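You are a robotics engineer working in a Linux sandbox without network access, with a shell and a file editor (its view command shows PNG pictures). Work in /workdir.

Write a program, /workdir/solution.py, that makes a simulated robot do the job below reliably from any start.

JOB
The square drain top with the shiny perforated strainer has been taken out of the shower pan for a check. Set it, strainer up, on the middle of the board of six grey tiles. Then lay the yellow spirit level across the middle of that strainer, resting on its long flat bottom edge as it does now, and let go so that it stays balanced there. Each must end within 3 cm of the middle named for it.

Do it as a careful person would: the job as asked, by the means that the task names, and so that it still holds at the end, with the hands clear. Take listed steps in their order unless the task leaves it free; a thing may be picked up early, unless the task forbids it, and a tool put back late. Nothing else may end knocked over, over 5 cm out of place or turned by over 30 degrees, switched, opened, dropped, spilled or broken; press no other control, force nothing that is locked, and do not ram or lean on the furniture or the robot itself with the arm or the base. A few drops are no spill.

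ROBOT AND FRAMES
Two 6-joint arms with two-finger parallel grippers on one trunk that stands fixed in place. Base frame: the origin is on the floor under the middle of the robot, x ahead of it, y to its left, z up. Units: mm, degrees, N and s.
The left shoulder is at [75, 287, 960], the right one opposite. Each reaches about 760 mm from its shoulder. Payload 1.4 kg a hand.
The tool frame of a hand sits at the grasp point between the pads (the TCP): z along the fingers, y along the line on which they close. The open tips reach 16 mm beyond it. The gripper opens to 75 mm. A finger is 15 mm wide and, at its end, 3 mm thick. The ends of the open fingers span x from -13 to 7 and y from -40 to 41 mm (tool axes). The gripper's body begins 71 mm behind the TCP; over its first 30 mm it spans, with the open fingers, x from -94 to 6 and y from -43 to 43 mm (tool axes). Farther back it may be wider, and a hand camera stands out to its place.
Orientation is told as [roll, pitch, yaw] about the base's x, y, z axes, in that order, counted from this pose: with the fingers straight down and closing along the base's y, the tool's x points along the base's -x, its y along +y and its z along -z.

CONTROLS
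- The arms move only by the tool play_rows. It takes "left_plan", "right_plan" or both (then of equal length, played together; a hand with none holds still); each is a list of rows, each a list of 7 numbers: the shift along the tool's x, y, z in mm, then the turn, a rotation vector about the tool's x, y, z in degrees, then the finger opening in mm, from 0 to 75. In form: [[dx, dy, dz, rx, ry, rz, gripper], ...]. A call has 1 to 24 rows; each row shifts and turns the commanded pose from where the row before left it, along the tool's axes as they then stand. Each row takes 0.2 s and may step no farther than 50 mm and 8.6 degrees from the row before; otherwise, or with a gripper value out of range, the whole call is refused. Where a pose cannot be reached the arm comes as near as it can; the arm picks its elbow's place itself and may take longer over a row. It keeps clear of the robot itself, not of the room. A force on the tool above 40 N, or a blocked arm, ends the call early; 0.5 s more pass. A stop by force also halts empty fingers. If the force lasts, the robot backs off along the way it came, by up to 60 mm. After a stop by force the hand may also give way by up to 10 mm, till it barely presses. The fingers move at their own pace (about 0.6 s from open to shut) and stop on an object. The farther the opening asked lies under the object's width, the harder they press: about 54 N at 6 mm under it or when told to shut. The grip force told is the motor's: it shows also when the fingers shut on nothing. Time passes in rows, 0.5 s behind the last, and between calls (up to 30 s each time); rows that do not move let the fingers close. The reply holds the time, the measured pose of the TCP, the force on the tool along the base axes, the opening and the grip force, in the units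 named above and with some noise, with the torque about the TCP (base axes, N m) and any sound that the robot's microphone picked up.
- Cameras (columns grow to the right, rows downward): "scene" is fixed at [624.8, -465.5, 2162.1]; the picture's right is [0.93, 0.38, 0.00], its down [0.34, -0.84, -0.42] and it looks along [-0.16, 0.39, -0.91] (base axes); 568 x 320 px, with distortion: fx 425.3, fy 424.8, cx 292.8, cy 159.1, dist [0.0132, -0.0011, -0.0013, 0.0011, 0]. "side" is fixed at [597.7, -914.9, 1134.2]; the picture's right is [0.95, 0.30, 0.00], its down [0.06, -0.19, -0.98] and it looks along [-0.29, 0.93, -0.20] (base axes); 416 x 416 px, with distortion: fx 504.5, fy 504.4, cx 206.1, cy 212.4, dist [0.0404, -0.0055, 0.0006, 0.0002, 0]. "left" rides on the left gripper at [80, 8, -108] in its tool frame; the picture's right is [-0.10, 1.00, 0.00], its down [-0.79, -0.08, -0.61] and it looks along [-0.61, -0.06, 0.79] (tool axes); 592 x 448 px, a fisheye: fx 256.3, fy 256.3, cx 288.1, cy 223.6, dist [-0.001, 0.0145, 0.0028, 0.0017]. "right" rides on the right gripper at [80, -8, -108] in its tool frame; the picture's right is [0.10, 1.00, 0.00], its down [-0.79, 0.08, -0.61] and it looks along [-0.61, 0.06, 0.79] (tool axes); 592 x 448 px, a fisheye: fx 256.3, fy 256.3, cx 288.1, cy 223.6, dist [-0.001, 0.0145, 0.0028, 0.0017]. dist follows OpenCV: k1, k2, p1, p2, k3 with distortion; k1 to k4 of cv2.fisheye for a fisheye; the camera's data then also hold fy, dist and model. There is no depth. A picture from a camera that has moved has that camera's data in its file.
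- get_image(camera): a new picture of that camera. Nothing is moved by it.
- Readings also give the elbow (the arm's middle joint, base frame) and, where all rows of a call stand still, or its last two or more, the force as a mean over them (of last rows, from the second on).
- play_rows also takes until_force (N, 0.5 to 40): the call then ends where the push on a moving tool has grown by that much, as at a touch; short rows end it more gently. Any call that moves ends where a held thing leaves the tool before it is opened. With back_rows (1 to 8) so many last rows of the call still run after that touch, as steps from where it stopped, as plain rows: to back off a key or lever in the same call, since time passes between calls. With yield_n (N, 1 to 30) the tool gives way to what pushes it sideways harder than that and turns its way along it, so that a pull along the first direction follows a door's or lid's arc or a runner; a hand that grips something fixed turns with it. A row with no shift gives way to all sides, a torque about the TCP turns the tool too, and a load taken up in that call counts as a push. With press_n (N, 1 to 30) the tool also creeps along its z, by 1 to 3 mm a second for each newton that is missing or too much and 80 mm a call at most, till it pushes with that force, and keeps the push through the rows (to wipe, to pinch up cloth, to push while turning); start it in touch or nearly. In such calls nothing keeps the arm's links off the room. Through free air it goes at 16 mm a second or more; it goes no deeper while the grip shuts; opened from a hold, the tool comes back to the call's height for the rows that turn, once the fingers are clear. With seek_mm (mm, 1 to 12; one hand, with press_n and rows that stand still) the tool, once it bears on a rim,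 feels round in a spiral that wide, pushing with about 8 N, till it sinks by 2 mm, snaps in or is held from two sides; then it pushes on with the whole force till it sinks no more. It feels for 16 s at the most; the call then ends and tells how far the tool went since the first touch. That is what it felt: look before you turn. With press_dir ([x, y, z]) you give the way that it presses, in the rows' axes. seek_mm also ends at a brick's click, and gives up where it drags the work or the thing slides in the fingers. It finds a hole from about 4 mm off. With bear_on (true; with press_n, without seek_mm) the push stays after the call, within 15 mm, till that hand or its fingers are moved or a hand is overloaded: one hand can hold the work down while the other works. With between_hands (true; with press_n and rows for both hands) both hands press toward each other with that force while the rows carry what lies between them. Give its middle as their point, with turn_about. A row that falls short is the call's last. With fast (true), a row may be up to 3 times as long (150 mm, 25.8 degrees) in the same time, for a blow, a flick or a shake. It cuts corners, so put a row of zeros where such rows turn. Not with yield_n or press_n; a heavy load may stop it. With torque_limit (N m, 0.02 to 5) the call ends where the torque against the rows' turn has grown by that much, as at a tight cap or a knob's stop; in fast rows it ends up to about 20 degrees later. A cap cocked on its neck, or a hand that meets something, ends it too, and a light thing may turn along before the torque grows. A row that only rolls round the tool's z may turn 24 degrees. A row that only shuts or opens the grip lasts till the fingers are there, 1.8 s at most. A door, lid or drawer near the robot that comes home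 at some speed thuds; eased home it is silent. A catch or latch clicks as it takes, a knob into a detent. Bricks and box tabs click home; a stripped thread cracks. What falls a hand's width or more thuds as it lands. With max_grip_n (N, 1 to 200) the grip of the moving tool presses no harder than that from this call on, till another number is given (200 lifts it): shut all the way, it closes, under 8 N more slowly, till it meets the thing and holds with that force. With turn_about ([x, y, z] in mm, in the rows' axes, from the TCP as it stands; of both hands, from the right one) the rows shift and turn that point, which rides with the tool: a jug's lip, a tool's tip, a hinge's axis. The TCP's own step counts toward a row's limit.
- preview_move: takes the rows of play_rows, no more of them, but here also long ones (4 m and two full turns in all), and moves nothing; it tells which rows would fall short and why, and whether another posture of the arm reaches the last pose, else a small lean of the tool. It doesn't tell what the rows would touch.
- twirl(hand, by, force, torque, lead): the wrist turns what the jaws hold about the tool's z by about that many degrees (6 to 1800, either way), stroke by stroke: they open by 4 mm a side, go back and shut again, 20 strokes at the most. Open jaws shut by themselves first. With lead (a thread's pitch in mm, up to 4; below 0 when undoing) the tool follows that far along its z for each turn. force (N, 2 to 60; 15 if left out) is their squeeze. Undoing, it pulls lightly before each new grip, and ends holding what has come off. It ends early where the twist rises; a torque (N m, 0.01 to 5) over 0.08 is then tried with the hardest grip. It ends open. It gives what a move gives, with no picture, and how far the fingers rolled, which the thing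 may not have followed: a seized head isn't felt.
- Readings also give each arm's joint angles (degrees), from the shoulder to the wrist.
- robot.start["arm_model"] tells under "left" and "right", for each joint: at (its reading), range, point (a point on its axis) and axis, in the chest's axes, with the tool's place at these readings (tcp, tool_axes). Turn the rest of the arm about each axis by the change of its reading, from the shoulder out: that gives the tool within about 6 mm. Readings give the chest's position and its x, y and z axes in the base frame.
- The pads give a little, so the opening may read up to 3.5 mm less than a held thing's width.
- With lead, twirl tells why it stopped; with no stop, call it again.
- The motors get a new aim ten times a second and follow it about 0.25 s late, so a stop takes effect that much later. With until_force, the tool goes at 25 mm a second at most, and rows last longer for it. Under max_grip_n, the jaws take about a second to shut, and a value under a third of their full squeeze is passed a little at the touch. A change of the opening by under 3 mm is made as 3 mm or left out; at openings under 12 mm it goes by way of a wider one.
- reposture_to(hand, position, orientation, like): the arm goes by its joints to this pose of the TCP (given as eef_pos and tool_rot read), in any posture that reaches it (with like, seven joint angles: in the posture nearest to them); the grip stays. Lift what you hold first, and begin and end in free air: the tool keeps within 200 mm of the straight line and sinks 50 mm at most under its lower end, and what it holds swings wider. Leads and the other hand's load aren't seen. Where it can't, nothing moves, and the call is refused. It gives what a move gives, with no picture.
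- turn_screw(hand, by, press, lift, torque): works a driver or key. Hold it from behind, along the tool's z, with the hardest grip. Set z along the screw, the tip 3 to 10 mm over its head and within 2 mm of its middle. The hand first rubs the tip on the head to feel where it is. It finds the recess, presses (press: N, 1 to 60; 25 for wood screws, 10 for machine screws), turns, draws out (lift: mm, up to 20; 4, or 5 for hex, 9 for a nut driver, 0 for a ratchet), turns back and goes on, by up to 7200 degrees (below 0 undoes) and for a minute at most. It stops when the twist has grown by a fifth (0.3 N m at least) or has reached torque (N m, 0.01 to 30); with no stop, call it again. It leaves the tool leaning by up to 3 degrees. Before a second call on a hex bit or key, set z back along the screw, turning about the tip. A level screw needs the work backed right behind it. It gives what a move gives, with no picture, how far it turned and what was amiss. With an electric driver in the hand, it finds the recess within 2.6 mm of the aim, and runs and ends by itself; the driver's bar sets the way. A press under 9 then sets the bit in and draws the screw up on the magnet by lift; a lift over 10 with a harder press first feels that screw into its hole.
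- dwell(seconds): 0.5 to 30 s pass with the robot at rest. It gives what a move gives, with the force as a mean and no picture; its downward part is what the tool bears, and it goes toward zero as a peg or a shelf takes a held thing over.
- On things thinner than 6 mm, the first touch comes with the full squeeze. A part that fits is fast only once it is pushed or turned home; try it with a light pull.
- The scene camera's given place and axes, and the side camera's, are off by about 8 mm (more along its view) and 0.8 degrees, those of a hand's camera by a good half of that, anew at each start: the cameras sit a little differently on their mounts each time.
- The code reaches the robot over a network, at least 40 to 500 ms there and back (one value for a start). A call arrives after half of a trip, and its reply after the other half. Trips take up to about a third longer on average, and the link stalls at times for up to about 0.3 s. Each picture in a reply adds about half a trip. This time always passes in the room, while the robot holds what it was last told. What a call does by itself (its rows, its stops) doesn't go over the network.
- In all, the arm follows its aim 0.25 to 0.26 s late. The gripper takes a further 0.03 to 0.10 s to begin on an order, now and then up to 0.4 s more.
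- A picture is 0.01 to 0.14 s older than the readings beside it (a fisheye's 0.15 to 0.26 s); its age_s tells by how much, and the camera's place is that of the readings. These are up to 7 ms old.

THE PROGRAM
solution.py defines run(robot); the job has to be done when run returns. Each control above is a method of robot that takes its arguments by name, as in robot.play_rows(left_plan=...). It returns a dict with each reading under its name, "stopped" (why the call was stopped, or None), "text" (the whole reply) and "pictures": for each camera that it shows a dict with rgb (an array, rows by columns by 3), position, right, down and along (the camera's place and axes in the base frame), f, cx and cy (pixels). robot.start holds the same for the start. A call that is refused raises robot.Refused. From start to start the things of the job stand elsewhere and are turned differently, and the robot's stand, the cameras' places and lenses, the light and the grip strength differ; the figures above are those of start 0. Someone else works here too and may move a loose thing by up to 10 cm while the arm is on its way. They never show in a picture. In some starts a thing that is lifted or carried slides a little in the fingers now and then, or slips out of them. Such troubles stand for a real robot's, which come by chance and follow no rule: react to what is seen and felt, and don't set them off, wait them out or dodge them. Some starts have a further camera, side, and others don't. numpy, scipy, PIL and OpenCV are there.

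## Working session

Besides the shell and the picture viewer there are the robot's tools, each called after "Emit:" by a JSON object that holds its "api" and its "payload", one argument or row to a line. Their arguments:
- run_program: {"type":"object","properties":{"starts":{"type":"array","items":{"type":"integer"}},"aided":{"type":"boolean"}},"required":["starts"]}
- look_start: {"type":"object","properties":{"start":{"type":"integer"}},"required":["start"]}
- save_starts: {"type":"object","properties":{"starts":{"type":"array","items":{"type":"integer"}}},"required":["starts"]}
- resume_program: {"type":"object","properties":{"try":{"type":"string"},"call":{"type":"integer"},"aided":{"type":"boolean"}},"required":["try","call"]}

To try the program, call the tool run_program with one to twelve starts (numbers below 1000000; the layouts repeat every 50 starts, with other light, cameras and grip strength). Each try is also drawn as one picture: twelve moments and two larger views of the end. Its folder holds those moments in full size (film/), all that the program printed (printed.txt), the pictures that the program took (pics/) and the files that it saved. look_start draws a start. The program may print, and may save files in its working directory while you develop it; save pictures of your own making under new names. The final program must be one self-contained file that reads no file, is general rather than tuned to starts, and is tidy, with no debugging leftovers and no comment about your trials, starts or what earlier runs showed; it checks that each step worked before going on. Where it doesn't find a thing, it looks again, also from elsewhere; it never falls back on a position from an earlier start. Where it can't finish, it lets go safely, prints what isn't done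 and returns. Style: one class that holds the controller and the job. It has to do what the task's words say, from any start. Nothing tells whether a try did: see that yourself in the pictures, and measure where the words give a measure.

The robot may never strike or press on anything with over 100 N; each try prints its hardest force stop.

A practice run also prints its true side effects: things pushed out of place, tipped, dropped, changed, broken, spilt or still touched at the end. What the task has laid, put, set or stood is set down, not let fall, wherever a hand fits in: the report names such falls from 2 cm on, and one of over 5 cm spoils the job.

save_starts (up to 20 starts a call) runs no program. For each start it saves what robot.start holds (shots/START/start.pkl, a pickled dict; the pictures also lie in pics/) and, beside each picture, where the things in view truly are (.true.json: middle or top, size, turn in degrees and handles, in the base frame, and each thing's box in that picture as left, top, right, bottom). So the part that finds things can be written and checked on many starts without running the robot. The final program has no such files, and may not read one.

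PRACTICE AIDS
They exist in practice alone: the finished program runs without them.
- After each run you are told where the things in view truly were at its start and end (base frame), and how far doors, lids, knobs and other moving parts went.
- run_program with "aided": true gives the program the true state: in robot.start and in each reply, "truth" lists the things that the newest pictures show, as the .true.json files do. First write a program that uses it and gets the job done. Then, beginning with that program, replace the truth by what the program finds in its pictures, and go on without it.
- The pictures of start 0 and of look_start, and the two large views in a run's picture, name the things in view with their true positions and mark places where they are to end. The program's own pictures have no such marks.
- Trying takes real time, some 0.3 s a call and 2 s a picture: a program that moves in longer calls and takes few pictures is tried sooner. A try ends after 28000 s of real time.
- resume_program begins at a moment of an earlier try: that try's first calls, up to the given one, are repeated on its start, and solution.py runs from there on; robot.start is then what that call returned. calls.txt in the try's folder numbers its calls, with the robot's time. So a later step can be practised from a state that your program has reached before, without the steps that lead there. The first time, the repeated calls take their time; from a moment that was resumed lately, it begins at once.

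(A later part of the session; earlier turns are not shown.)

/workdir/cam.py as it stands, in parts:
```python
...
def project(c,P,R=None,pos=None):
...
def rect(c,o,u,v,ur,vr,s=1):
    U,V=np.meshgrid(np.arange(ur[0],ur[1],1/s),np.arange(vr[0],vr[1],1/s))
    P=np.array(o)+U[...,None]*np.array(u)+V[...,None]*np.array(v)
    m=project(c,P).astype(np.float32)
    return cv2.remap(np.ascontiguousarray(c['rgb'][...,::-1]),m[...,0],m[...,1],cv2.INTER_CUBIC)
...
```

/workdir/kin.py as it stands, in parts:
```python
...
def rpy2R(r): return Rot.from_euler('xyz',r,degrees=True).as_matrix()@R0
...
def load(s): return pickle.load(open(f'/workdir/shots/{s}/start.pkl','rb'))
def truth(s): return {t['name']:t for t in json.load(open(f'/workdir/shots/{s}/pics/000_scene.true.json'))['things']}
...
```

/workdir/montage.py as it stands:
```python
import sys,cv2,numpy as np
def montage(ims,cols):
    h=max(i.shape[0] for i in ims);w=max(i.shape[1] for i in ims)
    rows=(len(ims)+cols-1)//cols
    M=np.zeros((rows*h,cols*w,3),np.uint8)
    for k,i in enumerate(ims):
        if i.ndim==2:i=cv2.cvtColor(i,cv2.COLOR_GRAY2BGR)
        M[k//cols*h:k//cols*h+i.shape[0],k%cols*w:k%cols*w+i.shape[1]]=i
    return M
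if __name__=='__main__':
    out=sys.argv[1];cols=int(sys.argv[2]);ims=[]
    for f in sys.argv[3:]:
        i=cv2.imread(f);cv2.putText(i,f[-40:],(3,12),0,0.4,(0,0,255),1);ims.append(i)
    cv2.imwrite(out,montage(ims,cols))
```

View /workdir/tmp/m1.png

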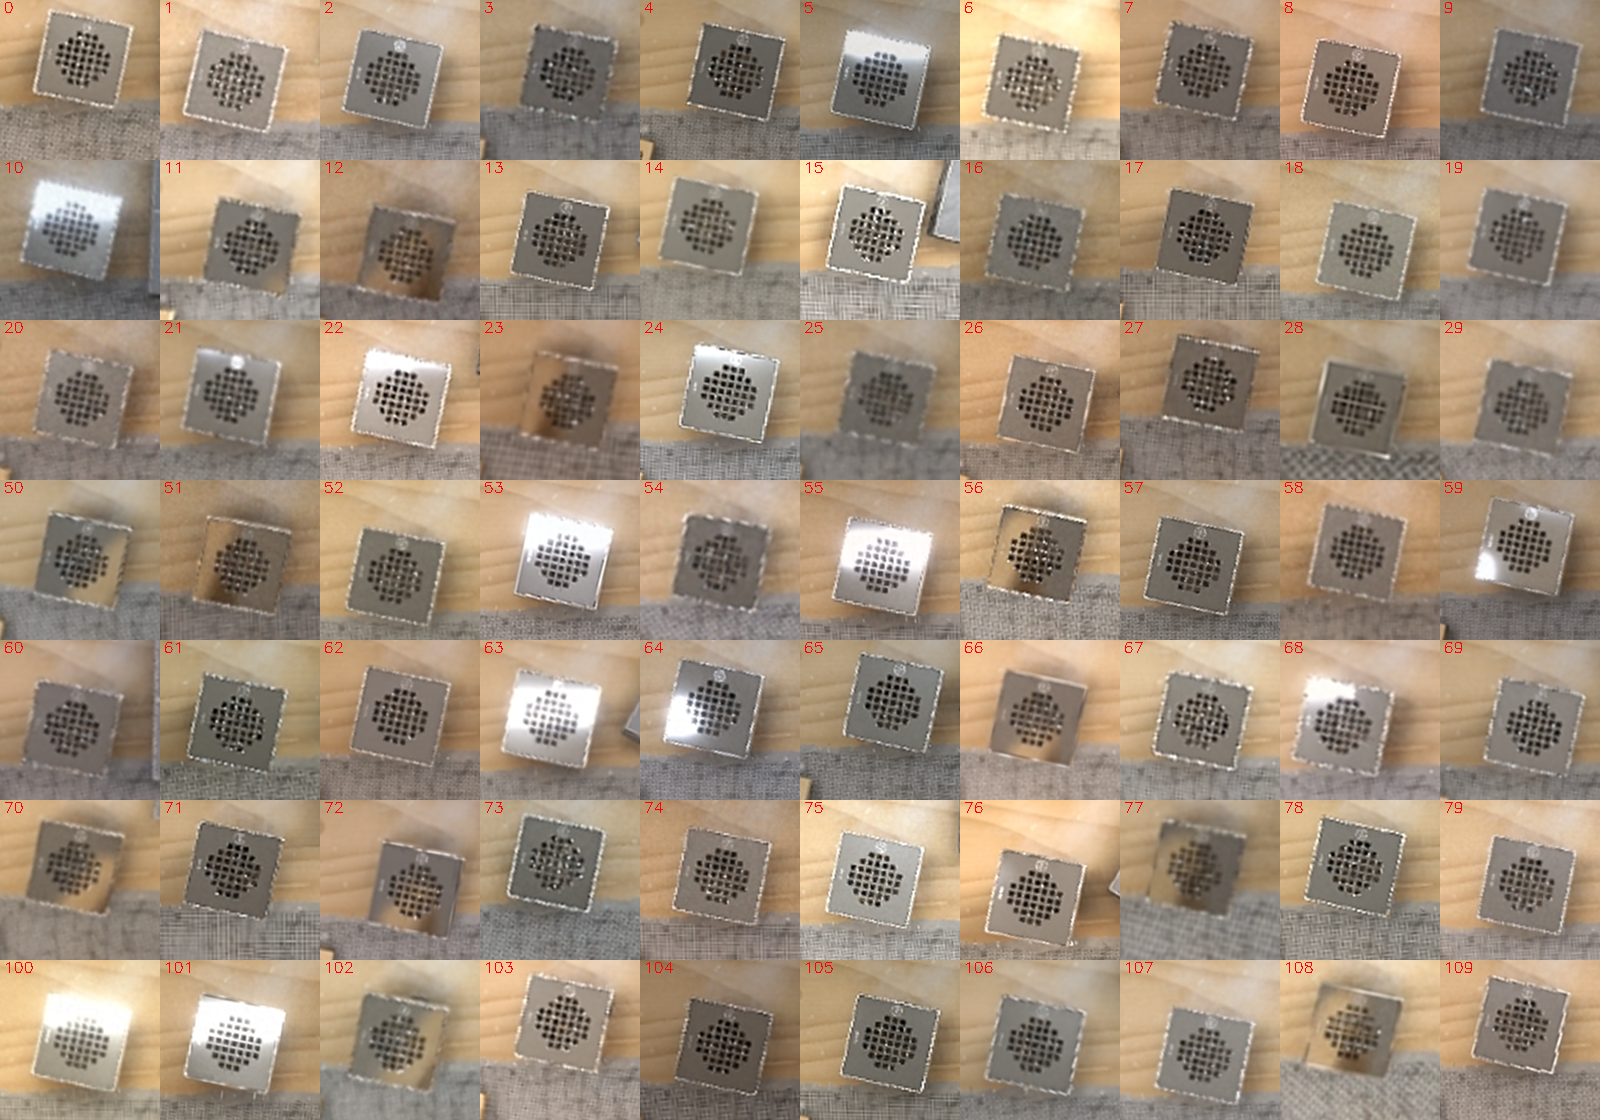

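```bash
cd /workdir; cat > t2.py <<'E'
from kin import *;from cam import *;from montage import montage
ims=[]
for s,h in ((2,'right'),(2,'left'),(8,'right'),(6,'left')):
    d=load(s);c=d['pictures'][h];p=np.array(d[h+'_eef_pos']);R=rpy2R(d[h+'_tool_rot'])
    im=cv2.resize((255*(c['rgb'][160:380,100:480,::-1]/255.)**.6).astype(np.uint8),None,fx=2.5,fy=2.5,interpolation=cv2.INTER_CUBIC)
    for sy in (-1,1):
      for P in ([6,37.5,16],[-6,37.5,16],[6,37.5,0],[-13,37.5,0],[6,37.5,-50],[-50,37.5,-50],[6,63,-50]):
        u=(project(c,p+R@(np.array(P)*[1,sy,1]))-[100,160]+.5)*2.5-.5;cv2.circle(im,(int(u[0]),int(u[1])),3,(0,0,255),-1)
    ims.append(im)
cv2.imwrite('tmp/m1.png',montage(ims,2))
E
python3 t2.py
```

```text
(no output)
```

View /workdir/tmp/m1.png

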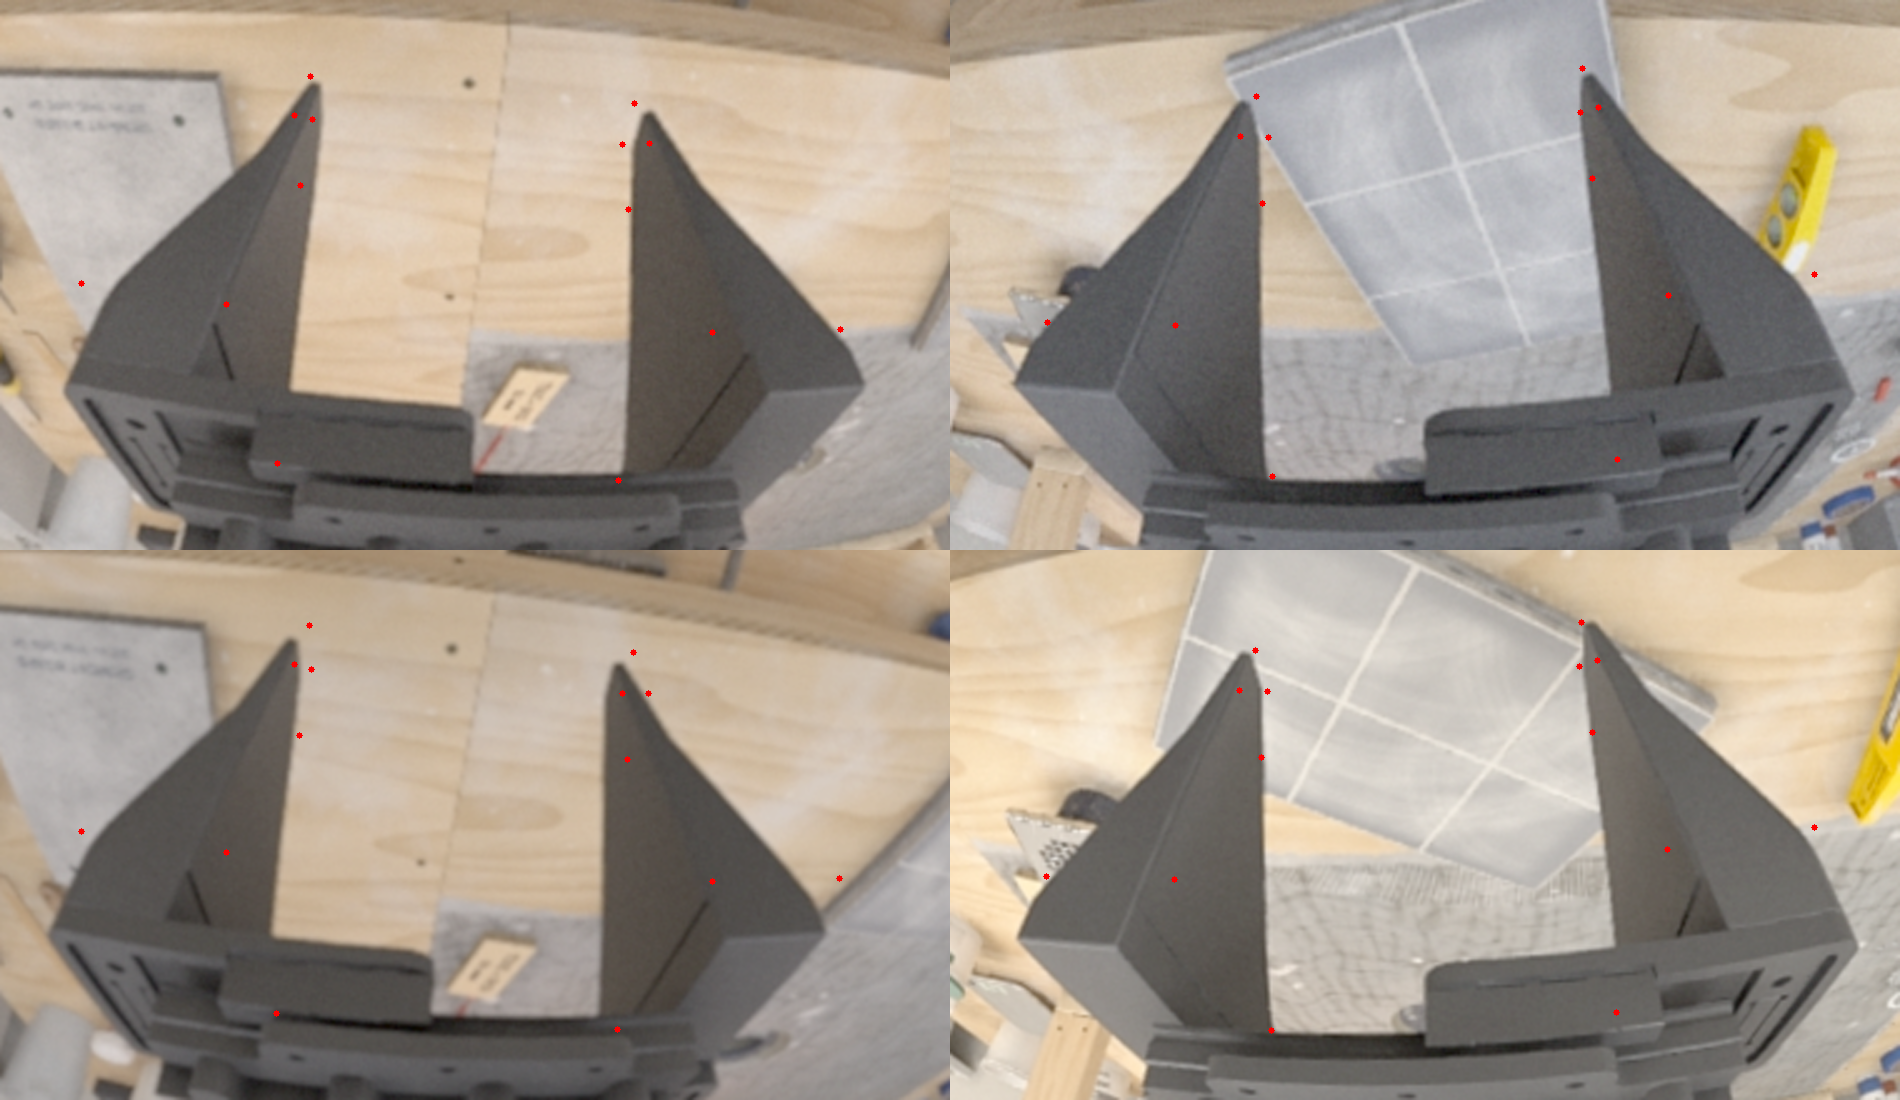

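```bash
cd /workdir; mkdir -p src; cat > src/a_head.py <<'E'
"""Set the drain top on the tile board, then balance the spirit level on its strainer.

The drain top is wider than the gripper, so the right hand pinches its rim from the side.
The left hand takes the level from above. The scene camera finds the things and checks the
result; the hand cameras guide each approach. Lengths are in mm, angles in degrees, and poses
are 4 x 4 matrices in the base frame. A thing's pose lies at the middle of its underside.
"""
import cv2
import numpy as np
from scipy.optimize import least_squares
from scipy.spatial.transform import Rotation

BENCH_Z = 800.0
WORK_MIDDLE, WORK_REACH = (470.0, 100.0), (290.0, 540.0)

BOARD_HALF, BOARD_TOP, TILE_PITCH = (157.0, 104.5), 23.5, 105.0
PLATE_HALF, PLATE_UNDER, PLATE_TOP = 54.8, 50.0, 58.0
STUB_RADIUS, HOLE_HALF, HOLE_PITCH = 33.0, 3.2, 10.0
HOLES = [(HOLE_PITCH * i, HOLE_PITCH * j) for i in range(-3, 4) for j in range(-3, 4)
         if i * i + j * j <= 10]
LEVEL_HALF, LEVEL_HALF_WIDTH, LEVEL_TOP, LEVEL_END = 125.0, 10.5, 43.0, 30.0

UP = np.array([0.0, 0.0, 1.0])
FINGERS_DOWN = np.diag([-1.0, 1.0, -1.0])


# ---------------------------------------------------------------- geometry

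def make_pose(position=(0, 0, 0), rotation=np.eye(3)):
    pose = np.eye(4)
    pose[:3, :3], pose[:3, 3] = rotation, position
    return pose


def turn(axes, *angles):
    """Rotation matrix for turns about the named fixed axes, in their order."""
    return Rotation.from_euler(axes, np.squeeze(angles), degrees=True).as_matrix()


def rotation_vector(rotation):
    return Rotation.from_matrix(rotation).as_rotvec(degrees=True)


def carry(pose, points):
    """Points given in the frame of a pose, in the frame that the pose is given in."""
    return np.asarray(points, float) @ pose[:3, :3].T + pose[:3, 3]


def nudged(pose, shift=(0, 0, 0), twist=(0, 0, 0)):
    """The pose shifted, and turned about its own origin, along the base axes."""
    rotation = Rotation.from_rotvec(twist, degrees=True).as_matrix()
    return make_pose(pose[:3, 3] + shift, rotation @ pose[:3, :3])


def heading_of(direction):
    return np.degrees(np.arctan2(direction[1], direction[0]))


def tilt_of(pose):
    return np.degrees(np.arccos(np.clip(pose[2, 2], -1, 1)))


def apart(first, second):
    """Horizontal distance between two poses."""
    return np.linalg.norm(first[:2, 3] - second[:2, 3])
E
cat > src/b_vision.py <<'E'


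# ---------------------------------------------------------------- pictures

def make_view(picture):
    """A picture with its camera's pose and the channels that the searches use."""
    rgb = picture["rgb"].astype(np.float32)
    axes = np.column_stack([picture["right"], picture["down"], picture["along"]])
    return dict(
        picture,
        pose=make_pose(picture["position"], Rotation.from_matrix(axes).as_matrix()),
        colour=np.log(rgb + 20),
        light=np.log(rgb.mean(axis=2) + 20),
        yellow=(rgb[..., :2].min(axis=2) - rgb[..., 2]) / (rgb.max(axis=2) + 20),
        clear=np.ones(rgb.shape[:2], np.float32),
    )


def project(view, points):
    """Pixels at which base-frame points show."""
    x, y, z = np.moveaxis(carry(np.linalg.inv(view["pose"]), points), -1, 0)
    k = np.r_[view.get("dist", ()), np.zeros(5)]
    if view.get("model") == "fisheye":
        radius = np.hypot(x, y) + 1e-9
        angle = np.arctan2(radius, z)
        gain = angle * np.polyval([k[3], k[2], k[1], k[0], 1], angle ** 2) / radius
        u, v = x * gain, y * gain
    else:
        x, y = x / np.maximum(z, 1), y / np.maximum(z, 1)
        r2 = np.minimum(x * x + y * y, 3)
        gain = np.polyval([k[4], k[1], k[0], 1], r2)
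        u = x * gain + 2 * k[2] * x * y + k[3] * (r2 + 2 * x * x)
        v = y * gain + 2 * k[3] * x * y + k[2] * (r2 + 2 * y * y)
    return np.stack([view["f"] * u + view["cx"], view.get("fy", view["f"]) * v + view["cy"]], -1)


def sample(image, pixels, border=cv2.BORDER_REPLICATE):
    """Values of an image at a two-dimensional array of pixels."""
    return cv2.remap(image, pixels.astype(np.float32), None, cv2.INTER_LINEAR, borderMode=border)


def blur(image, sigma):
    return cv2.GaussianBlur(image, (0, 0), sigma)


# ---------------------------------------------------------------- search for flat patterns

def board_pattern(x, y):
    """Light joints between and round six tiles, and the area that they cover."""
    area = (abs(x) < BOARD_HALF[0] + 6) & (abs(y) < BOARD_HALF[1] + 6)
    joints = (abs(y) < 2.5) | (abs(abs(x) - TILE_PITCH / 2) < 2.5)
    border = (abs(abs(x) - BOARD_HALF[0]) < 2) | (abs(abs(y) - BOARD_HALF[1]) < 2)
    return area * np.maximum(joints, 0.5 * border), area


def drain_pattern(x, y):
    """Dark holes in a plate with a shiny rim, and the area that they cover."""
    i, j = np.round(x / HOLE_PITCH), np.round(y / HOLE_PITCH)
    holes = (np.maximum(abs(x - i * HOLE_PITCH), abs(y - j * HOLE_PITCH)) < HOLE_HALF)
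    out = np.maximum(abs(x), abs(y))
    rim = abs(out - PLATE_HALF + 1.5) < 1.5
    return 0.5 * rim - holes * (i * i + j * j <= 10), out < PLATE_HALF + 2


def level_pattern(x, y):
    """A yellow bar with two white patches, and the area round it."""
    bar = (abs(x) < LEVEL_HALF) & (abs(y) < LEVEL_HALF_WIDTH + 1)
    patches = (abs(abs(x) - 34) < 14) & (abs(y) < 8)
    return bar * (1.0 - patches), (abs(x) < LEVEL_HALF + 20) & (abs(y) < 40)


PATTERNS = {
    "board": dict(draw=board_pattern, channel="light", top=BOARD_TOP, radius=198,
                  cell=3, detail=6, contrast=0.04, period=180, stride=2),
    "drain": dict(draw=drain_pattern, channel="light", top=PLATE_TOP, radius=80,
                  cell=2, detail=12, contrast=0.2, period=90, stride=4),
    "level": dict(draw=level_pattern, channel="yellow", top=35, radius=152,
                  cell=4, detail=25, contrast=0.3, period=180, stride=3),
}


def search(view, name, middle, reach, base_z, heading=None):
    """The upright pose near `middle` at which a thing's top matches best, and the match (to 1).

    With `heading`, only turns within 12 degrees of it are tried.
    """
    spec = PATTERNS[name]
    cell, half = spec["cell"], int(spec["radius"] / spec["cell"])
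    counts = (np.broadcast_to(reach, 2) / cell).astype(int) + half
    xs, ys = (middle[i] + cell * np.arange(-counts[i], counts[i] + 1) for i in range(2))
    plane = np.stack(np.meshgrid(xs, ys, [base_z + spec["top"]], indexing="ij"), -1)[:, :, 0]
    pixels = project(view, plane)
    clear = sample(view["clear"], pixels, cv2.BORDER_CONSTANT)
    flat = sample(view[spec["channel"]], pixels)

    def detail(image, area):
        sigma = spec["detail"] / cell
        return area * (image - blur(image * area, sigma) / (blur(area, sigma) + 1e-6))

    flat = np.tanh(detail(blur(flat, 0.6), clear) / spec["contrast"])
    fine = cell * (np.arange(3 * (2 * half + 1)) - 3 * half - 1) / 3
    grid = np.stack(np.meshgrid(fine, fine, indexing="ij"), -1)
    angles = (np.arange(0, spec["period"], spec["stride"]) if heading is None
              else heading + np.arange(-12, 13, spec["stride"]))
    best = (-1.0, None)
    for angle in angles:
        drawn = spec["draw"](*np.moveaxis(grid @ turn("z", angle)[:2, :2], -1, 0))
        pattern, area = (cv2.resize(layer.astype(np.float32), (2 * half + 1,) * 2,
                                    interpolation=cv2.INTER_AREA) for layer in drawn)
        pattern = detail(blur(pattern, 0.9), area)
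        energy = cv2.matchTemplate(flat * flat + 0.02, area, cv2.TM_CCORR)
        match = cv2.matchTemplate(flat, pattern, cv2.TM_CCORR) / np.sqrt(energy * np.sum(pattern ** 2))
        i, j = np.unravel_index(match.argmax(), match.shape)
        if match[i, j] > best[0]:
            best = (match[i, j], make_pose((xs[i + half], ys[j + half], base_z), turn("z", angle)))
    return best[1], float(best[0])
E
cat > build.sh <<'E'
#!/bin/bash
cd /workdir; cat src/[a-z]_*.py > sol.py
E
chmod +x build.sh; ./build.sh; cat > t3.py <<'E'
import sol,os,time,sys
from sol import *
from kin import load,truth
np.set_printoptions(precision=0,suppress=True)
N={'board':'tiled sample board','drain':'square drain top','level':'torpedo level'}
for s in sorted(int(x) for x in os.listdir('shots')):
    v=make_view(load(s)['pictures']['scene']);T=truth(s);o=f'{s:3d}';t0=time.time()
    for n in N:
        p,m=search(v,n,WORK_MIDDLE,WORK_REACH,800)
        e=p[:2,3]-T[N[n]]['centre'][:2];per=PATTERNS[n]['period']
        a=(heading_of(p[:3,0])-T[N[n]]['yaw']+per/2)%per-per/2
        o+=f' | {n} {m:.2f} {e[0]:4.0f} {e[1]:4.0f} {a:3.0f}'+(' BAD' if np.hypot(*e)>40 else '')
    print(o,f'{time.time()-t0:.1f}')
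E
python3 t3.py
```

```text
  0 | board 0.41  -23  104   1 BAD | drain 0.70  -26    2 -10 | level 0.58  -34  -12   0 2.6
  1 | board 0.44    3    3  -1 | drain 0.69    0   -6 -14 | level 0.50    8    1  -3 2.0
  2 | board 0.41    2   -6   0 | drain 0.70   -2  -10 -14 | level 0.73    6  -11   0 1.5
  3 | board 0.34   48   58  89 BAD | drain 0.61   -8   10 -10 | level 0.74   -6    5   0 3.0
  4 | board 0.28   45   66 -90 BAD | drain 0.62  -12   20 -10 | level 0.71   -8   15   0 2.1
  5 | board 0.39   -2    2   0 | drain 0.60   -2    0 -14 | level 0.65    2   -1   0 1.8
  6 | board 0.41    4  -11   0 | drain 0.59    2  -10 -10 | level 0.66    3  -22   0 2.1
  7 | board 0.38   -8    1  -1 | drain 0.67  -12    4 -14 | level 0.73   -7   -1   0 2.1
  8 | board 0.46    9   -8  -1 | drain 0.75   10  -12 -10 | level 0.71    7  -12   0 1.4
  9 | board 0.55   -6   17   0 | drain 0.71   -4   12 -10 | level 0.59   -8   18   0 2.0
 10 | board 0.47  -11  -11  -1 | drain 0.52  -14  -12 -14 | level 0.73  -10  -10   0 1.7
 11 | board 0.36   74   41 -89 BAD | drain 0.58    8   14 -10 | level 0.70    7   13   0 1.8
 12 | board 0.35   40  108   0 BAD | drain 0.57   18    6 -10 | level 0.73   13    6   0 2.3
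 13 | board 0.39   -2    0  -1 | drain 0.68    0   -2 -10 | level 0.74    0   -1   0 1.4
 14 | board 0.35  -20  -14   0 | drain 0.71  -18  -16 -10 | level 0.73  -18  -17   0 1.9
 15 | board 0.35  -46   53  89 BAD | drain 0.71   -8   -6 -10 | level 0.58   -7  -16   0 1.8
 16 | board 0.31  106   -4   0 BAD | drain 0.70    2   -8 -14 | level 0.71    8  -14   0 1.5
 17 | board 0.28   36   62 -90 BAD | drain 0.60   -4    4 -10 | level 0.69   -4   -6   0 3.1
 18 | board 0.37    2  115  -1 BAD | drain 0.72   12    6 -10 | level 0.71   17   10   0 1.6
 19 | board 0.30 -121  570 -14 BAD | drain 0.65   -6   -4 -14 | level 0.77    1  -11   0 1.5
 20 | board 0.33    0    2   0 | drain 0.70   -2    2 -14 | level 0.80    3    1   0 1.4
 21 | board 0.37    5   87   1 BAD | drain 0.67   -6  -12 -10 | level 0.75  -12  -16   0 1.4
 22 | board 0.44   14  103   0 BAD | drain 0.60   -4    0 -10 | level 0.61    1  -11   0 1.8
 23 | board 0.33    1   12   0 | drain 0.44    2    8 -14 | level 0.72    4   12   0 1.5
 24 | board 0.47  -10   15   0 | drain 0.63  -10   10 -10 | level 0.63   -8   12   0 1.9
 25 | board 0.23  144  189 -88 BAD | drain 0.55   -2    6 -14 | level 0.70    1   -3   0 2.1
 26 | board 0.43    2    7   0 | drain 0.77    4    6 -10 | level 0.75    0    7   0 1.7
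 27 | board 0.30  -22    8   0 | drain 0.59  -20   12 -10 | level 0.62  -29   -1   0 2.1
 28 | board 0.36   46   62  89 BAD | drain 0.66   10   -2 -14 | level 0.74   15  -11   0 1.5
 29 | board 0.28    8    2   1 | drain 0.57    8    2 -10 | level 0.76    6   -2   0 3.0
 50 | board 0.28   10   98   1 BAD | drain 0.50    0    2 -10 | level 0.74    2  -12   0 3.4
 51 | board 0.28   33  -63 -89 BAD | drain 0.58    6    2 -10 | level 0.66   -4   -3   0 2.6
 52 | board 0.40   20   -3   0 | drain 0.66   20   -6 -10 | level 0.76   18   -7   0 2.1
 53 | board 0.35  -48   55 -89 BAD | drain 0.55    0    2 -10 | level 0.69    2   -7   0 1.7
 54 | board 0.34   99   -3   0 BAD | drain 0.57    2    0 -10 | level 0.57   -4    7  -3 2.5
 55 | board 0.44    7    5   0 | drain 0.54    6    2 -10 | level 0.65    6   -1   0 2.0
 56 | board 0.33  -65  -89   0 BAD | drain 0.54   -8   -6 -10 | level 0.57   -5   -2  -3 1.8
 57 | board 0.35    7   -8  -1 | drain 0.73    6   -8 -10 | level 0.77    5   -9   0 1.4
 58 | board 0.40  -51   52 -89 BAD | drain 0.72  -10   -4 -10 | level 0.67  -13  -16   0 1.6
 59 | board 0.39  -66   53  90 BAD | drain 0.57  -18    4 -14 | level 0.74  -12   -2   0 1.9
 60 | board 0.44   10  -11  -1 | drain 0.68   10  -12 -10 | level 0.74   10  -14   0 1.7
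 61 | board 0.33   71   23 -89 BAD | drain 0.69    4   -4 -10 | level 0.51    3  -11  -3 2.4
 62 | board 0.57   -5    3   0 | drain 0.73   -6    0 -10 | level 0.72   -3    2   0 1.9
 63 | board 0.40  -92   39  -1 BAD | drain 0.51   -2  -12 -10 | level 0.67    0  -21   0 1.5
 64 | board 0.50  -17   -5   0 | drain 0.59  -16   -8 -10 | level 0.68  -14   -5   0 1.4
 65 | board 0.48  -22   17  -1 | drain 0.71  -22   16 -14 | level 0.72  -19   20   0 2.6
 66 | board 0.28    1 -106   0 BAD | drain 0.58   -2   -4 -10 | level 0.69   -4  -10   0 1.6
 67 | board 0.44    0    2   0 | drain 0.68    0    2 -14 | level 0.63    4   -6   0 1.3
 68 | board 0.32  104   -5  -1 BAD | drain 0.67    6  -22 -10 | level 0.79    5  -14   0 2.4
 69 | board 0.49   11   18   0 | drain 0.69    8   16 -14 | level 0.69   13   17   0 1.7
 70 | board 0.27 -189 -205 -80 BAD | drain 0.52  -16   -8 -14 | level 0.78  -13  -19   0 1.5
 71 | board 0.26  -40 -210   1 BAD | drain 0.66  -12  -10 -14 | level 0.69   -8  -12   0 1.8
 72 | board 0.24 -175  169  10 BAD | drain 0.58   12   18 -14 | level 0.49   17   13  -3 1.9
 73 | board 0.36 -125  -12   0 BAD | drain 0.57  -22   -6 -10 | level 0.54  -20  -24  -3 2.5
 74 | board 0.29 -229 -237  84 BAD | drain 0.72   -6    2 -10 | level 0.65   -8   -4   0 1.8
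 75 | board 0.25 -201 -255   2 BAD | drain 0.65   -2   -8 -10 | level 0.71    1  -19   0 1.7
 76 | board 0.45    5   64 -90 BAD | drain 0.70   22   -6 -10 | level 0.78   20   -9   0 1.9
 77 | board 0.33  -16 -106   0 BAD | drain 0.45  -14   -6 -14 | level 0.71   -9   -5   0 1.8
 78 | board 0.39   19   59  89 BAD | drain 0.70  -18   -8 -14 | level 0.73  -13   -3   0 1.8
 79 | board 0.43    2    8   1 | drain 0.70    6    8 -10 | level 0.72    2   10   0 1.7
100 | board 0.38   13  104   1 BAD | drain 0.57    2    2 -14 | level 0.59   10   -8   0 1.5
101 | board 0.49    6   -6  -1 | drain 0.56    4   -8 -14 | level 0.61   12  -11  -3 1.6
102 | board 0.43   38   66 -90 BAD | drain 0.57    2   -4 -10 | level 0.75    6    5   0 2.3
103 | board 0.42  -21    4   1 | drain 0.69  -22    4 -10 | level 0.77  -22    5   0 1.8
104 | board 0.32    9    3   0 | drain 0.70    8    4 -10 | level 0.78    8   -1   0 1.4
105 | board 0.30 -194 -250 -82 BAD | drain 0.70    4   12 -14 | level 0.69   10    7   0 1.6
106 | board 0.51    4   -5   0 | drain 0.76    6   -6 -10 | level 0.63    3   -6   0 2.0
107 | board 0.36   19    1   1 | drain 0.69   18    4 -10 | level 0.75   17   -1   0 1.6
108 | board 0.31 -276  -53  11 BAD | drain 0.43  -10  -10 -10 | level 0.75  -17  -20   0 2.1
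109 | board 0.30  -18   -4   0 | drain 0.66  -20    0 -10 | level 0.67  -20  -10   0 2.3
```

```bash
cd /workdir; cat > t2.py <<'E'
from kin import *;from cam import *;from montage import montage
ims=[]
for s in (0,3,4,11,15,16,19,25,28,50,51,56,66,70,71,72,74,75,105,108,73,77,100,102):
    d=load(s);c=truth(s)['tiled sample board']['centre']
    im=rect(d['pictures']['scene'],[c[0],c[1],823],[0,1,0],[1,0,0],(-240,240),(-240,240),.6);cv2.putText(im,str(s),(3,12),0,0.5,(0,0,255),1);ims.append(im)
cv2.imwrite('tmp/m1.png',montage(ims,6))
E
python3 t2.py
```

```text
(no output)
```

View /workdir/tmp/m1.png

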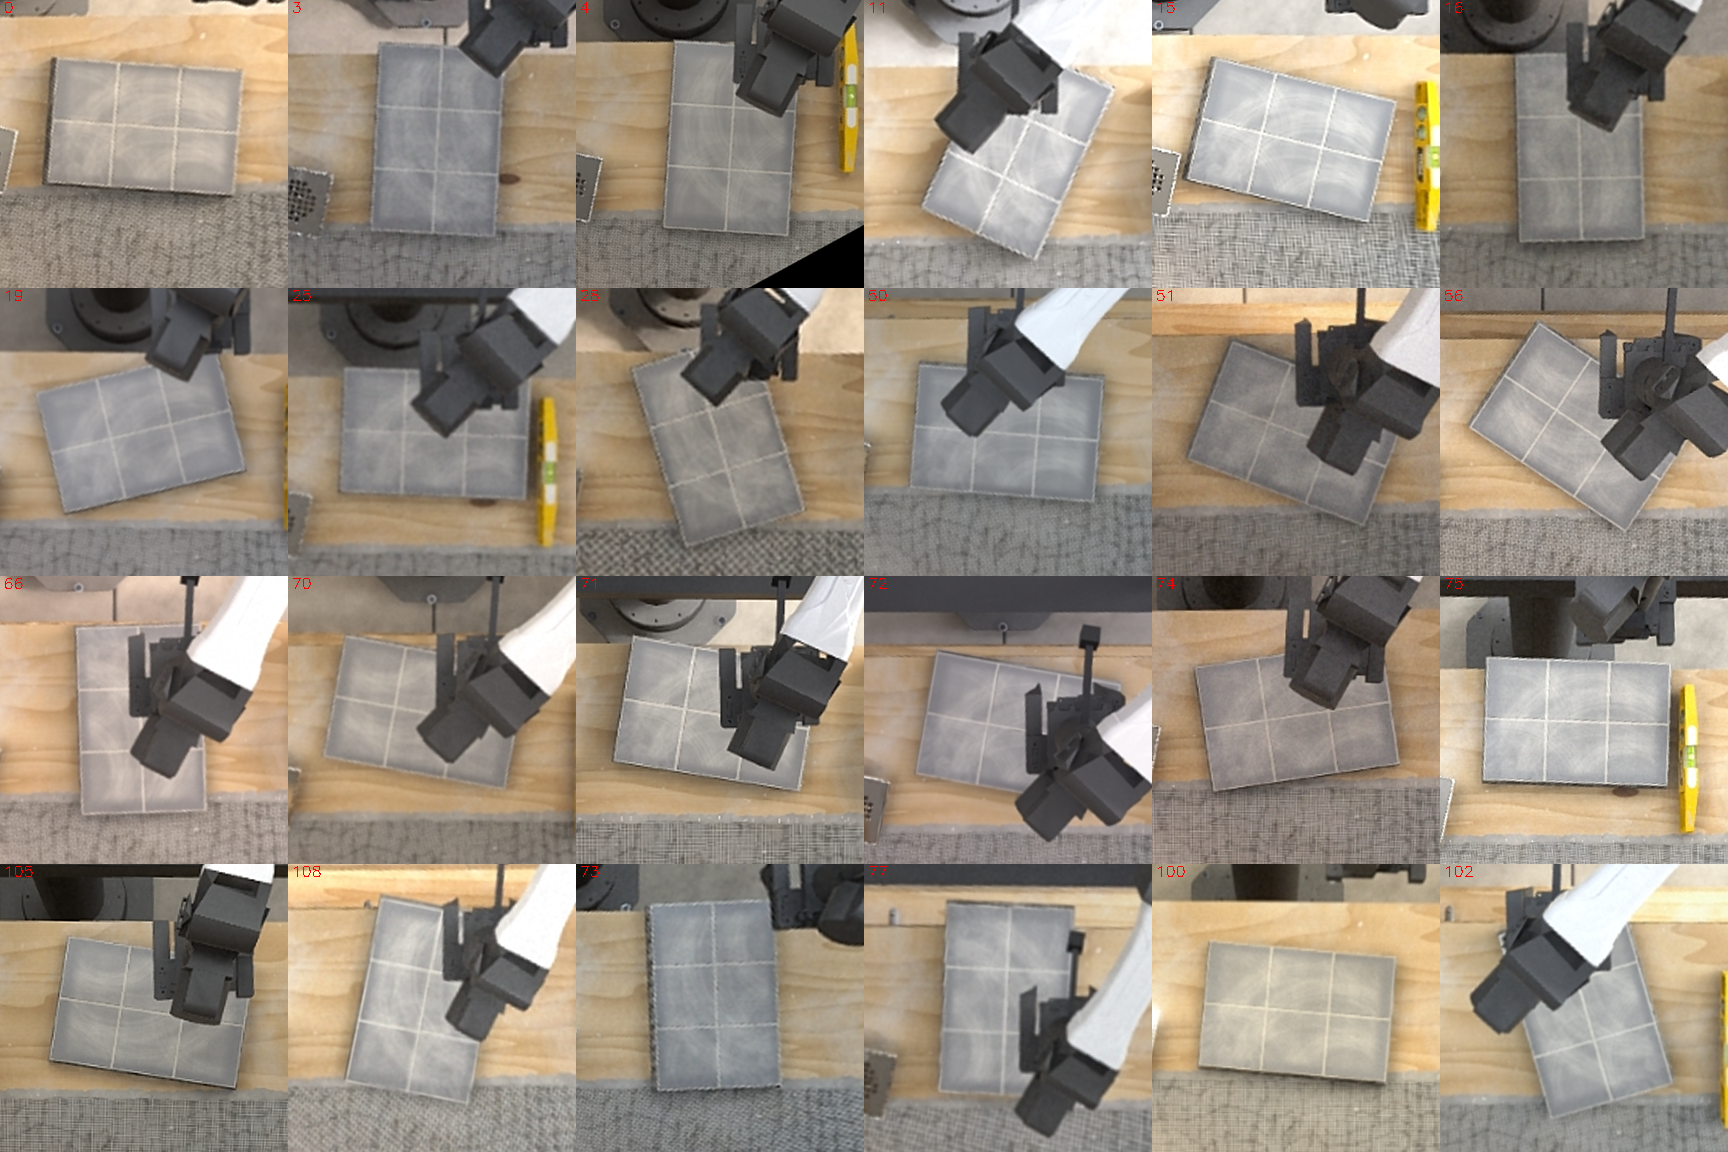

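```bash
cd /workdir; python3 - <<'E'
s=open('src/b_vision.py').read()
s=s[:s.index('# ---------------------------------------------------------------- search for flat')]
s=s.rstrip()+'\n'
open('src/b_vision.py','w').write(s)
E
cat > src/c_search.py <<'E'


# ---------------------------------------------------------------- search for a thing's top

def share(region):
    """Weights that take the mean over a region."""
    return region / np.sum(region)


def board_cues(light, yellow):
    thin = cv2.morphologyEx(light, cv2.MORPH_TOPHAT, np.ones((5, 5), np.uint8))
    return [np.tanh(thin / 0.07), np.clip((yellow - np.percentile(yellow, 15) - 0.07) / 0.07, 0, 1)]


def board_weights(x, y):
    """Thin light joints between six smooth tiles, and no wood among them."""
    out = np.maximum(abs(x) - BOARD_HALF[0], abs(y) - BOARD_HALF[1])
    joint = np.minimum(abs(y), abs(abs(x) - TILE_PITCH / 2))
    joints, tiles = share((joint < 2) & (out < -5)), share((joint > 6) & (out < -6))
    return [joints + 0.3 * share(abs(out + 1) < 2) - 1.3 * tiles,
            0.3 * share(abs(out - 14) < 8) - 0.8 * share(out < -3)]


def drain_cues(light, yellow):
    return [np.tanh((light - blur(light, 1.5)) / 0.05), np.tanh((light - blur(light, 10)) / 0.15)]


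def drain_weights(x, y):
    """A round field of dark holes in a plate with a shiny rim."""
    i, j = np.round(x / HOLE_PITCH), np.round(y / HOLE_PITCH)
    off = np.maximum(abs(x - i * HOLE_PITCH), abs(y - j * HOLE_PITCH))
    field = i * i + j * j <= 10
    out = np.maximum(abs(x), abs(y)) - PLATE_HALF
    rim, plain = share(abs(out + 1.5) < 1.5), share(abs(out + 8) < 2.5)
    return [0.6 * (share(field & (off > 4)) - share(field & (off < 2.5))) + 0.25 * (rim - plain),
            0.4 * (share(~field & (out < -6)) - share(field))]


def level_cues(light, yellow):
    return [np.tanh((yellow - blur(yellow, 8)) / 0.2)]


def level_weights(x, y):
    """A bar that is yellower than what lies round it."""
    bar = (abs(x) < LEVEL_HALF) & (abs(y) < LEVEL_HALF_WIDTH + 1) & (abs(x) > 50)
    out = np.maximum(abs(x) - LEVEL_HALF, abs(y) - LEVEL_HALF_WIDTH - 8)
    return [share(bar) - 0.5 * share((out > 4) & (out < 20) & (abs(y) > 20))
            - 0.5 * share((out > 4) & (out < 20) & (abs(y) < 12))]


PATTERNS = {
    "board": dict(cues=board_cues, weights=board_weights, top=BOARD_TOP, radius=222,
                  cell=3, period=180, stride=2),
    "drain": dict(cues=drain_cues, weights=drain_weights, top=PLATE_TOP, radius=80,
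                  cell=2, period=90, stride=4),
    "level": dict(cues=level_cues, weights=level_weights, top=35, radius=152,
                  cell=4, period=180, stride=3),
}


def search(view, name, middle, reach, base_z, heading=None):
    """The upright pose near `middle` at which a thing's top matches best, and how well.

    With `heading`, only turns within 12 degrees of it are tried.
    """
    spec = PATTERNS[name]
    cell, half = spec["cell"], int(spec["radius"] / spec["cell"])
    counts = (np.broadcast_to(reach, 2) / cell).astype(int) + half
    xs, ys = (middle[i] + cell * np.arange(-counts[i], counts[i] + 1) for i in range(2))
    plane = np.stack(np.meshgrid(xs, ys, [base_z + spec["top"]], indexing="ij"), -1)[:, :, 0]
    pixels = project(view, plane)
    clear = sample(view["clear"], pixels, cv2.BORDER_CONSTANT)
    flat = [blur(sample(view[channel], pixels), 0.6) for channel in ("light", "yellow")]
    cues = [np.float32(cue * clear) for cue in spec["cues"](*flat)]
    fine = cell * (np.arange(3 * (2 * half + 1)) - 3 * half - 1) / 3
    grid = np.stack(np.meshgrid(fine, fine, indexing="ij"), -1)
    angles = (np.arange(0, spec["period"], spec["stride"]) if heading is None
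              else heading + np.arange(-12, 13, spec["stride"]))
    best = (-np.inf, None)
    global ALL;ALL=[]
    for angle in angles:
        layers = spec["weights"](*np.moveaxis(grid @ turn("z", angle)[:2, :2], -1, 0))
        layers = [layer.reshape(2 * half + 1, 3, -1, 3).sum(axis=(1, 3)) for layer in layers]
        match = sum(cv2.matchTemplate(cue, np.float32(layer), cv2.TM_CCORR)
                    for cue, layer in zip(cues, layers))
        ALL.append(match)
        i, j = np.unravel_index(match.argmax(), match.shape)
        if match[i, j] > best[0]:
            best = (match[i, j], make_pose((xs[i + half], ys[j + half], base_z), turn("z", angle)))
    return best[1], float(best[0])
E
sed -i 's/PLATE_HALF, PLATE_UNDER, PLATE_TOP = 54.8/PLATE_HALF, PLATE_UNDER, PLATE_TOP = 53.8/' src/a_head.py
./build.sh; cat > t3.py <<'E'
import sol,os,time,sys
from sol import *
from kin import load,truth
np.set_printoptions(precision=0,suppress=True)
N={'board':'tiled sample board','drain':'square drain top','level':'torpedo level'}
S={n:[] for n in N}
for s in sorted(int(x) for x in os.listdir('shots')):
    v=make_view(load(s)['pictures']['scene']);T=truth(s);o=f'{s:3d}';t0=time.time();bad=0
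    for n in N:
        p,m=search(v,n,WORK_MIDDLE,WORK_REACH,800)
        A=np.max(sol.ALL,0);i,j=np.unravel_index(A.argmax(),A.shape);r=int((130 if n=='level' else 40)/PATTERNS[n]['cell']);A[max(0,i-r):i+r,max(0,j-r):j+r]=-1
        e=p[:2,3]-T[N[n]]['centre'][:2];per=PATTERNS[n]['period']
        a=(heading_of(p[:3,0])-T[N[n]]['yaw']+per/2)%per-per/2
        o+=f' | {n} {m:.2f}/{A.max():.2f} {e[0]:4.0f} {e[1]:4.0f} {a:3.0f}'+(' BAD' if np.hypot(*e)>40 else '')
        S[n].append((m,A.max()));bad|=np.hypot(*e)>40 or m-A.max()<.1
    if bad:print(o,f'{time.time()-t0:.1f}')
for n in N:print(n,np.percentile(np.array(S[n]),[0,10,50,90,100],axis=0).T*100)
E
python3 t3.py
```

```text
 16 | board 0.66/0.56    4  -10   0 | drain 1.24/0.40    2   -8 -14 | level 1.01/0.64    4  -14   0 2.1
 29 | board 0.65/0.56    8    2   1 | drain 0.87/0.46    8    2 -10 | level 1.07/0.55    6   -2   0 2.2
 54 | board 0.61/0.49   -3    3   2 | drain 0.92/0.51    2    0 -10 | level 0.60/0.53    0   11  -6 2.7
 66 | board 0.42/0.37   -2   -7   0 | drain 1.05/0.41   -2   -4 -10 | level 0.94/0.52   -4  -10   0 2.4
 71 | board 0.61/0.60  -10   -9  -1 | drain 1.20/0.53  -12  -10 -14 | level 1.03/0.57   -8  -12   0 2.3
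 72 | board 0.51/0.39   14   16   0 | drain 1.00/0.48   12   18 -14 | level 0.62/0.53   17   37 -18 BAD 2.3
102 | board 0.64/0.61    2    3   0 | drain 1.00/0.45    2   -4 -10 | level 0.96/0.55   -2    1   0 2.3
board [[ 42.  64.  79.  91. 102.]
 [ 37.  48.  56.  64.  73.]]
drain [[ 79.  95. 120. 138. 143.]
 [ 36.  39.  44.  50.  57.]]
level [[ 60.  93. 102. 109. 118.]
 [ 50.  53.  58.  62.  69.]]
```

```bash
cd /workdir; cat > src/d_fit.py <<'E'


# ---------------------------------------------------------------- fit of a thing's outline

def edge(corners, kind, inside, spacing=5.0):
    """Probes along a polyline: rows of point, direction, a point on the inner side, and kind."""
    rows = []
    corners = np.asarray(corners, float)
    for start, end in zip(corners, corners[1:]):
        length = np.linalg.norm(end - start)
        count = max(1, round(length / spacing))
        for part in (np.arange(count) + 0.5) / count:
            rows.append(np.r_[start + part * (end - start), (end - start) / length, inside, kind])
    return rows


def edge_candidates(view, pixels, normals, kinds, reach):
    """For each probe, the offsets along its normal of the clearest edges, and their weights."""
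    offsets = np.arange(-reach - 2, reach + 2.1, 0.5)
    lines = pixels[:, None] + offsets[:, None] * normals[:, None]
    sideways = normals[:, None, ::-1] * [1, -1]

    def slope(channel):
        profile = np.mean([sample(view[channel], lines + k * sideways) for k in (-1.2, 0, 1.2)], axis=0)
        return (profile[:, 3:-1] + profile[:, 4:] - profile[:, 1:-3] - profile[:, :-4]) / 3

    light, yellow = slope("light"), slope("yellow")
    colour = np.sqrt(np.mean(slope("colour") ** 2, axis=2) + yellow ** 2)
    response = np.stack([light, -light, -2 * yellow, 2 * yellow, colour])[kinds, np.arange(len(kinds))]
    before, here, after = response[:, :-2], response[:, 1:-1], response[:, 2:]
    clear = sample(view["clear"], lines, cv2.BORDER_CONSTANT)[:, 3:-3] > 0.9
    peaks = np.where((here > before) & (here >= after) & (here > 0.012) & clear, here, 0)
    places = offsets[3:-3] + 0.25 * (after - before) / np.maximum(2 * here - before - after, 1e-6)
    best = np.argsort(-peaks, axis=1)[:, :5]
    peaks, places = (np.take_along_axis(table, best, 1) for table in (peaks, places))
    return np.clip(places, -1e3, 1e3), peaks / (peaks + 0.02 + 0.5 * peaks[:, :1])


def fit(view, outline, guess, shift_doubt, twist_doubt):
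    """The pose near `guess` that lays an outline on the picture's edges, and the share that fits.

    `outline` gives the probes in the thing's frame for a camera's place in that frame. The
    doubts are standard deviations along and about the base axes.
    """
    doubt = np.r_[np.broadcast_to(shift_doubt, 3), np.broadcast_to(twist_doubt, 3)]
    scatter = np.random.default_rng(0).normal(size=(160, 6))
    scatter[0] = 0

    def posed(state):
        return nudged(guess, state[:3] * doubt[:3], state[3:] * doubt[3:])

    state = np.zeros(6)
    for reach, spread, widths in ((32, 1.0, (6, 4, 3, 2, 1.5, 1.2, 1)), (10, 0.25, (2, 1.5, 1, 0.8, 0.8)),
                                  (4, 0.0, (1, 0.8, 0.7, 0.7))):
        pose = posed(state)
        probes = np.array(outline(carry(np.linalg.inv(pose), view["pose"][:3, 3])))
        pixels = project(view, carry(pose, probes[:, :3]))
        seen = sample(view["clear"], pixels[None], cv2.BORDER_CONSTANT)[0] > 0.9
        if seen.sum() < 15:
            return guess, 0.0
        probes, pixels = probes[seen], pixels[seen]
        along = project(view, carry(pose, probes[:, :3] + 0.5 * probes[:, 3:6])) - pixels
        normals = along[:, ::-1] * [1, -1] / (np.linalg.norm(along, axis=1, keepdims=True) + 1e-9)
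        inward = np.sum((project(view, carry(pose, probes[:, 6:9])) - pixels) * normals, axis=1)
        normals[inward > 0] *= -1
        places, weights = edge_candidates(view, pixels, normals, probes[:, 9].astype(int), reach)
        slopes = np.column_stack([
            np.sum((project(view, carry(posed(state + step), probes[:, :3])) - pixels) * normals, 1) / 0.01
            for step in 0.01 * np.eye(6)])
        steps = spread * scatter[:160 if spread else 1]
        for width in np.repeat(widths, 2):
            misses = places - (steps @ slopes.T)[..., None]
            likes = weights * np.exp(-0.5 * (misses / width) ** 2)
            pulls = likes / (likes.sum(axis=2, keepdims=True) + 0.1) / (4 * width ** 2)
            stiffness = (slopes.T * pulls.sum(axis=2)[:, None]) @ slopes + np.eye(6)
            force = np.sum(pulls * places, axis=2) @ slopes - state
            steps = np.linalg.solve(stiffness, force[..., None])[..., 0]
        winner = np.argmax(likes.max(axis=2).sum(axis=1) - 0.5 * np.sum((state + steps) ** 2, axis=1))
        state = state + steps[winner]
    global DBG;DBG=(pixels,normals,places,likes[winner],probes)
    return posed(state), float(np.mean(likes[winner].max(axis=1) > 0.1))
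E
python3 - <<'E'
s=open('src/a_head.py').read()
s=s.replace("UP = np","DARKER, LIGHTER, YELLOWER, PALER, OTHER = range(5)  # how an edge's inner side differs\n\nUP = np")
open('src/a_head.py','w').write(s)
E
./build.sh; cat > calib_f.py <<'E'
import sol,os,pickle
from sol import *
from kin import load,rpy2R
from montage import montage
np.set_printoptions(precision=1,suppress=True,linewidth=150)
def tool(d,h): return make_pose(d[h+'_eef_pos'],rpy2R(d[h+'_tool_rot']))
d=load(2);v=make_view(d['pictures']['right']);T=tool(d,'right')
def back(px,ax,val):
    px=np.array(px)/2.5+[100,160]-[1.5,0]
    def P(a):return np.insert(a,ax,val)
    return P(least_squares(lambda a:project(v,carry(T,P(a)))-px,[0.,0]).x)
for p in [(648,110),(635,145),(625,400),(625,470)]:print(back(p,1,37.5))
for p in [(315,83),(322,110),(290,390)]:print(back(p,1,-37.5))
for p in [(655,115),(700,185),(845,345),(863,383),(310,86),(258,157),(118,285),(65,388)]:print(back(p,0,7),back(p,0,12))
E
python3 calib_f.py
```

```text
[ 9.  37.5  8.2]
[-1.8 37.5  9.8]
[-39.8  37.5 -34.8]
[-46.7  37.5 -49.2]
[  3.2 -37.5  17.3]
[ -8.4 -37.5  23.5]
[-45.7 -37.5 -33.5]
[ 7.  40.1  9.7] [12.  36.8  1.8]
[  7.   44.1 -14.4] [ 12.   40.5 -20.7]
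[  7.   60.9 -54.2] [ 12.   56.2 -57.8]
[  7.   61.3 -62. ] [ 12.   56.6 -65.1]
[  7.  -36.9   9.8] [ 12.  -35.    1.9]
[  7.  -41.6 -16.1] [ 12.  -39.3 -22.2]
[  7.  -56.3 -50.2] [ 12.  -53.  -54.1]
[  7.  -57.3 -69.8] [ 12.  -54.  -72.3]
```

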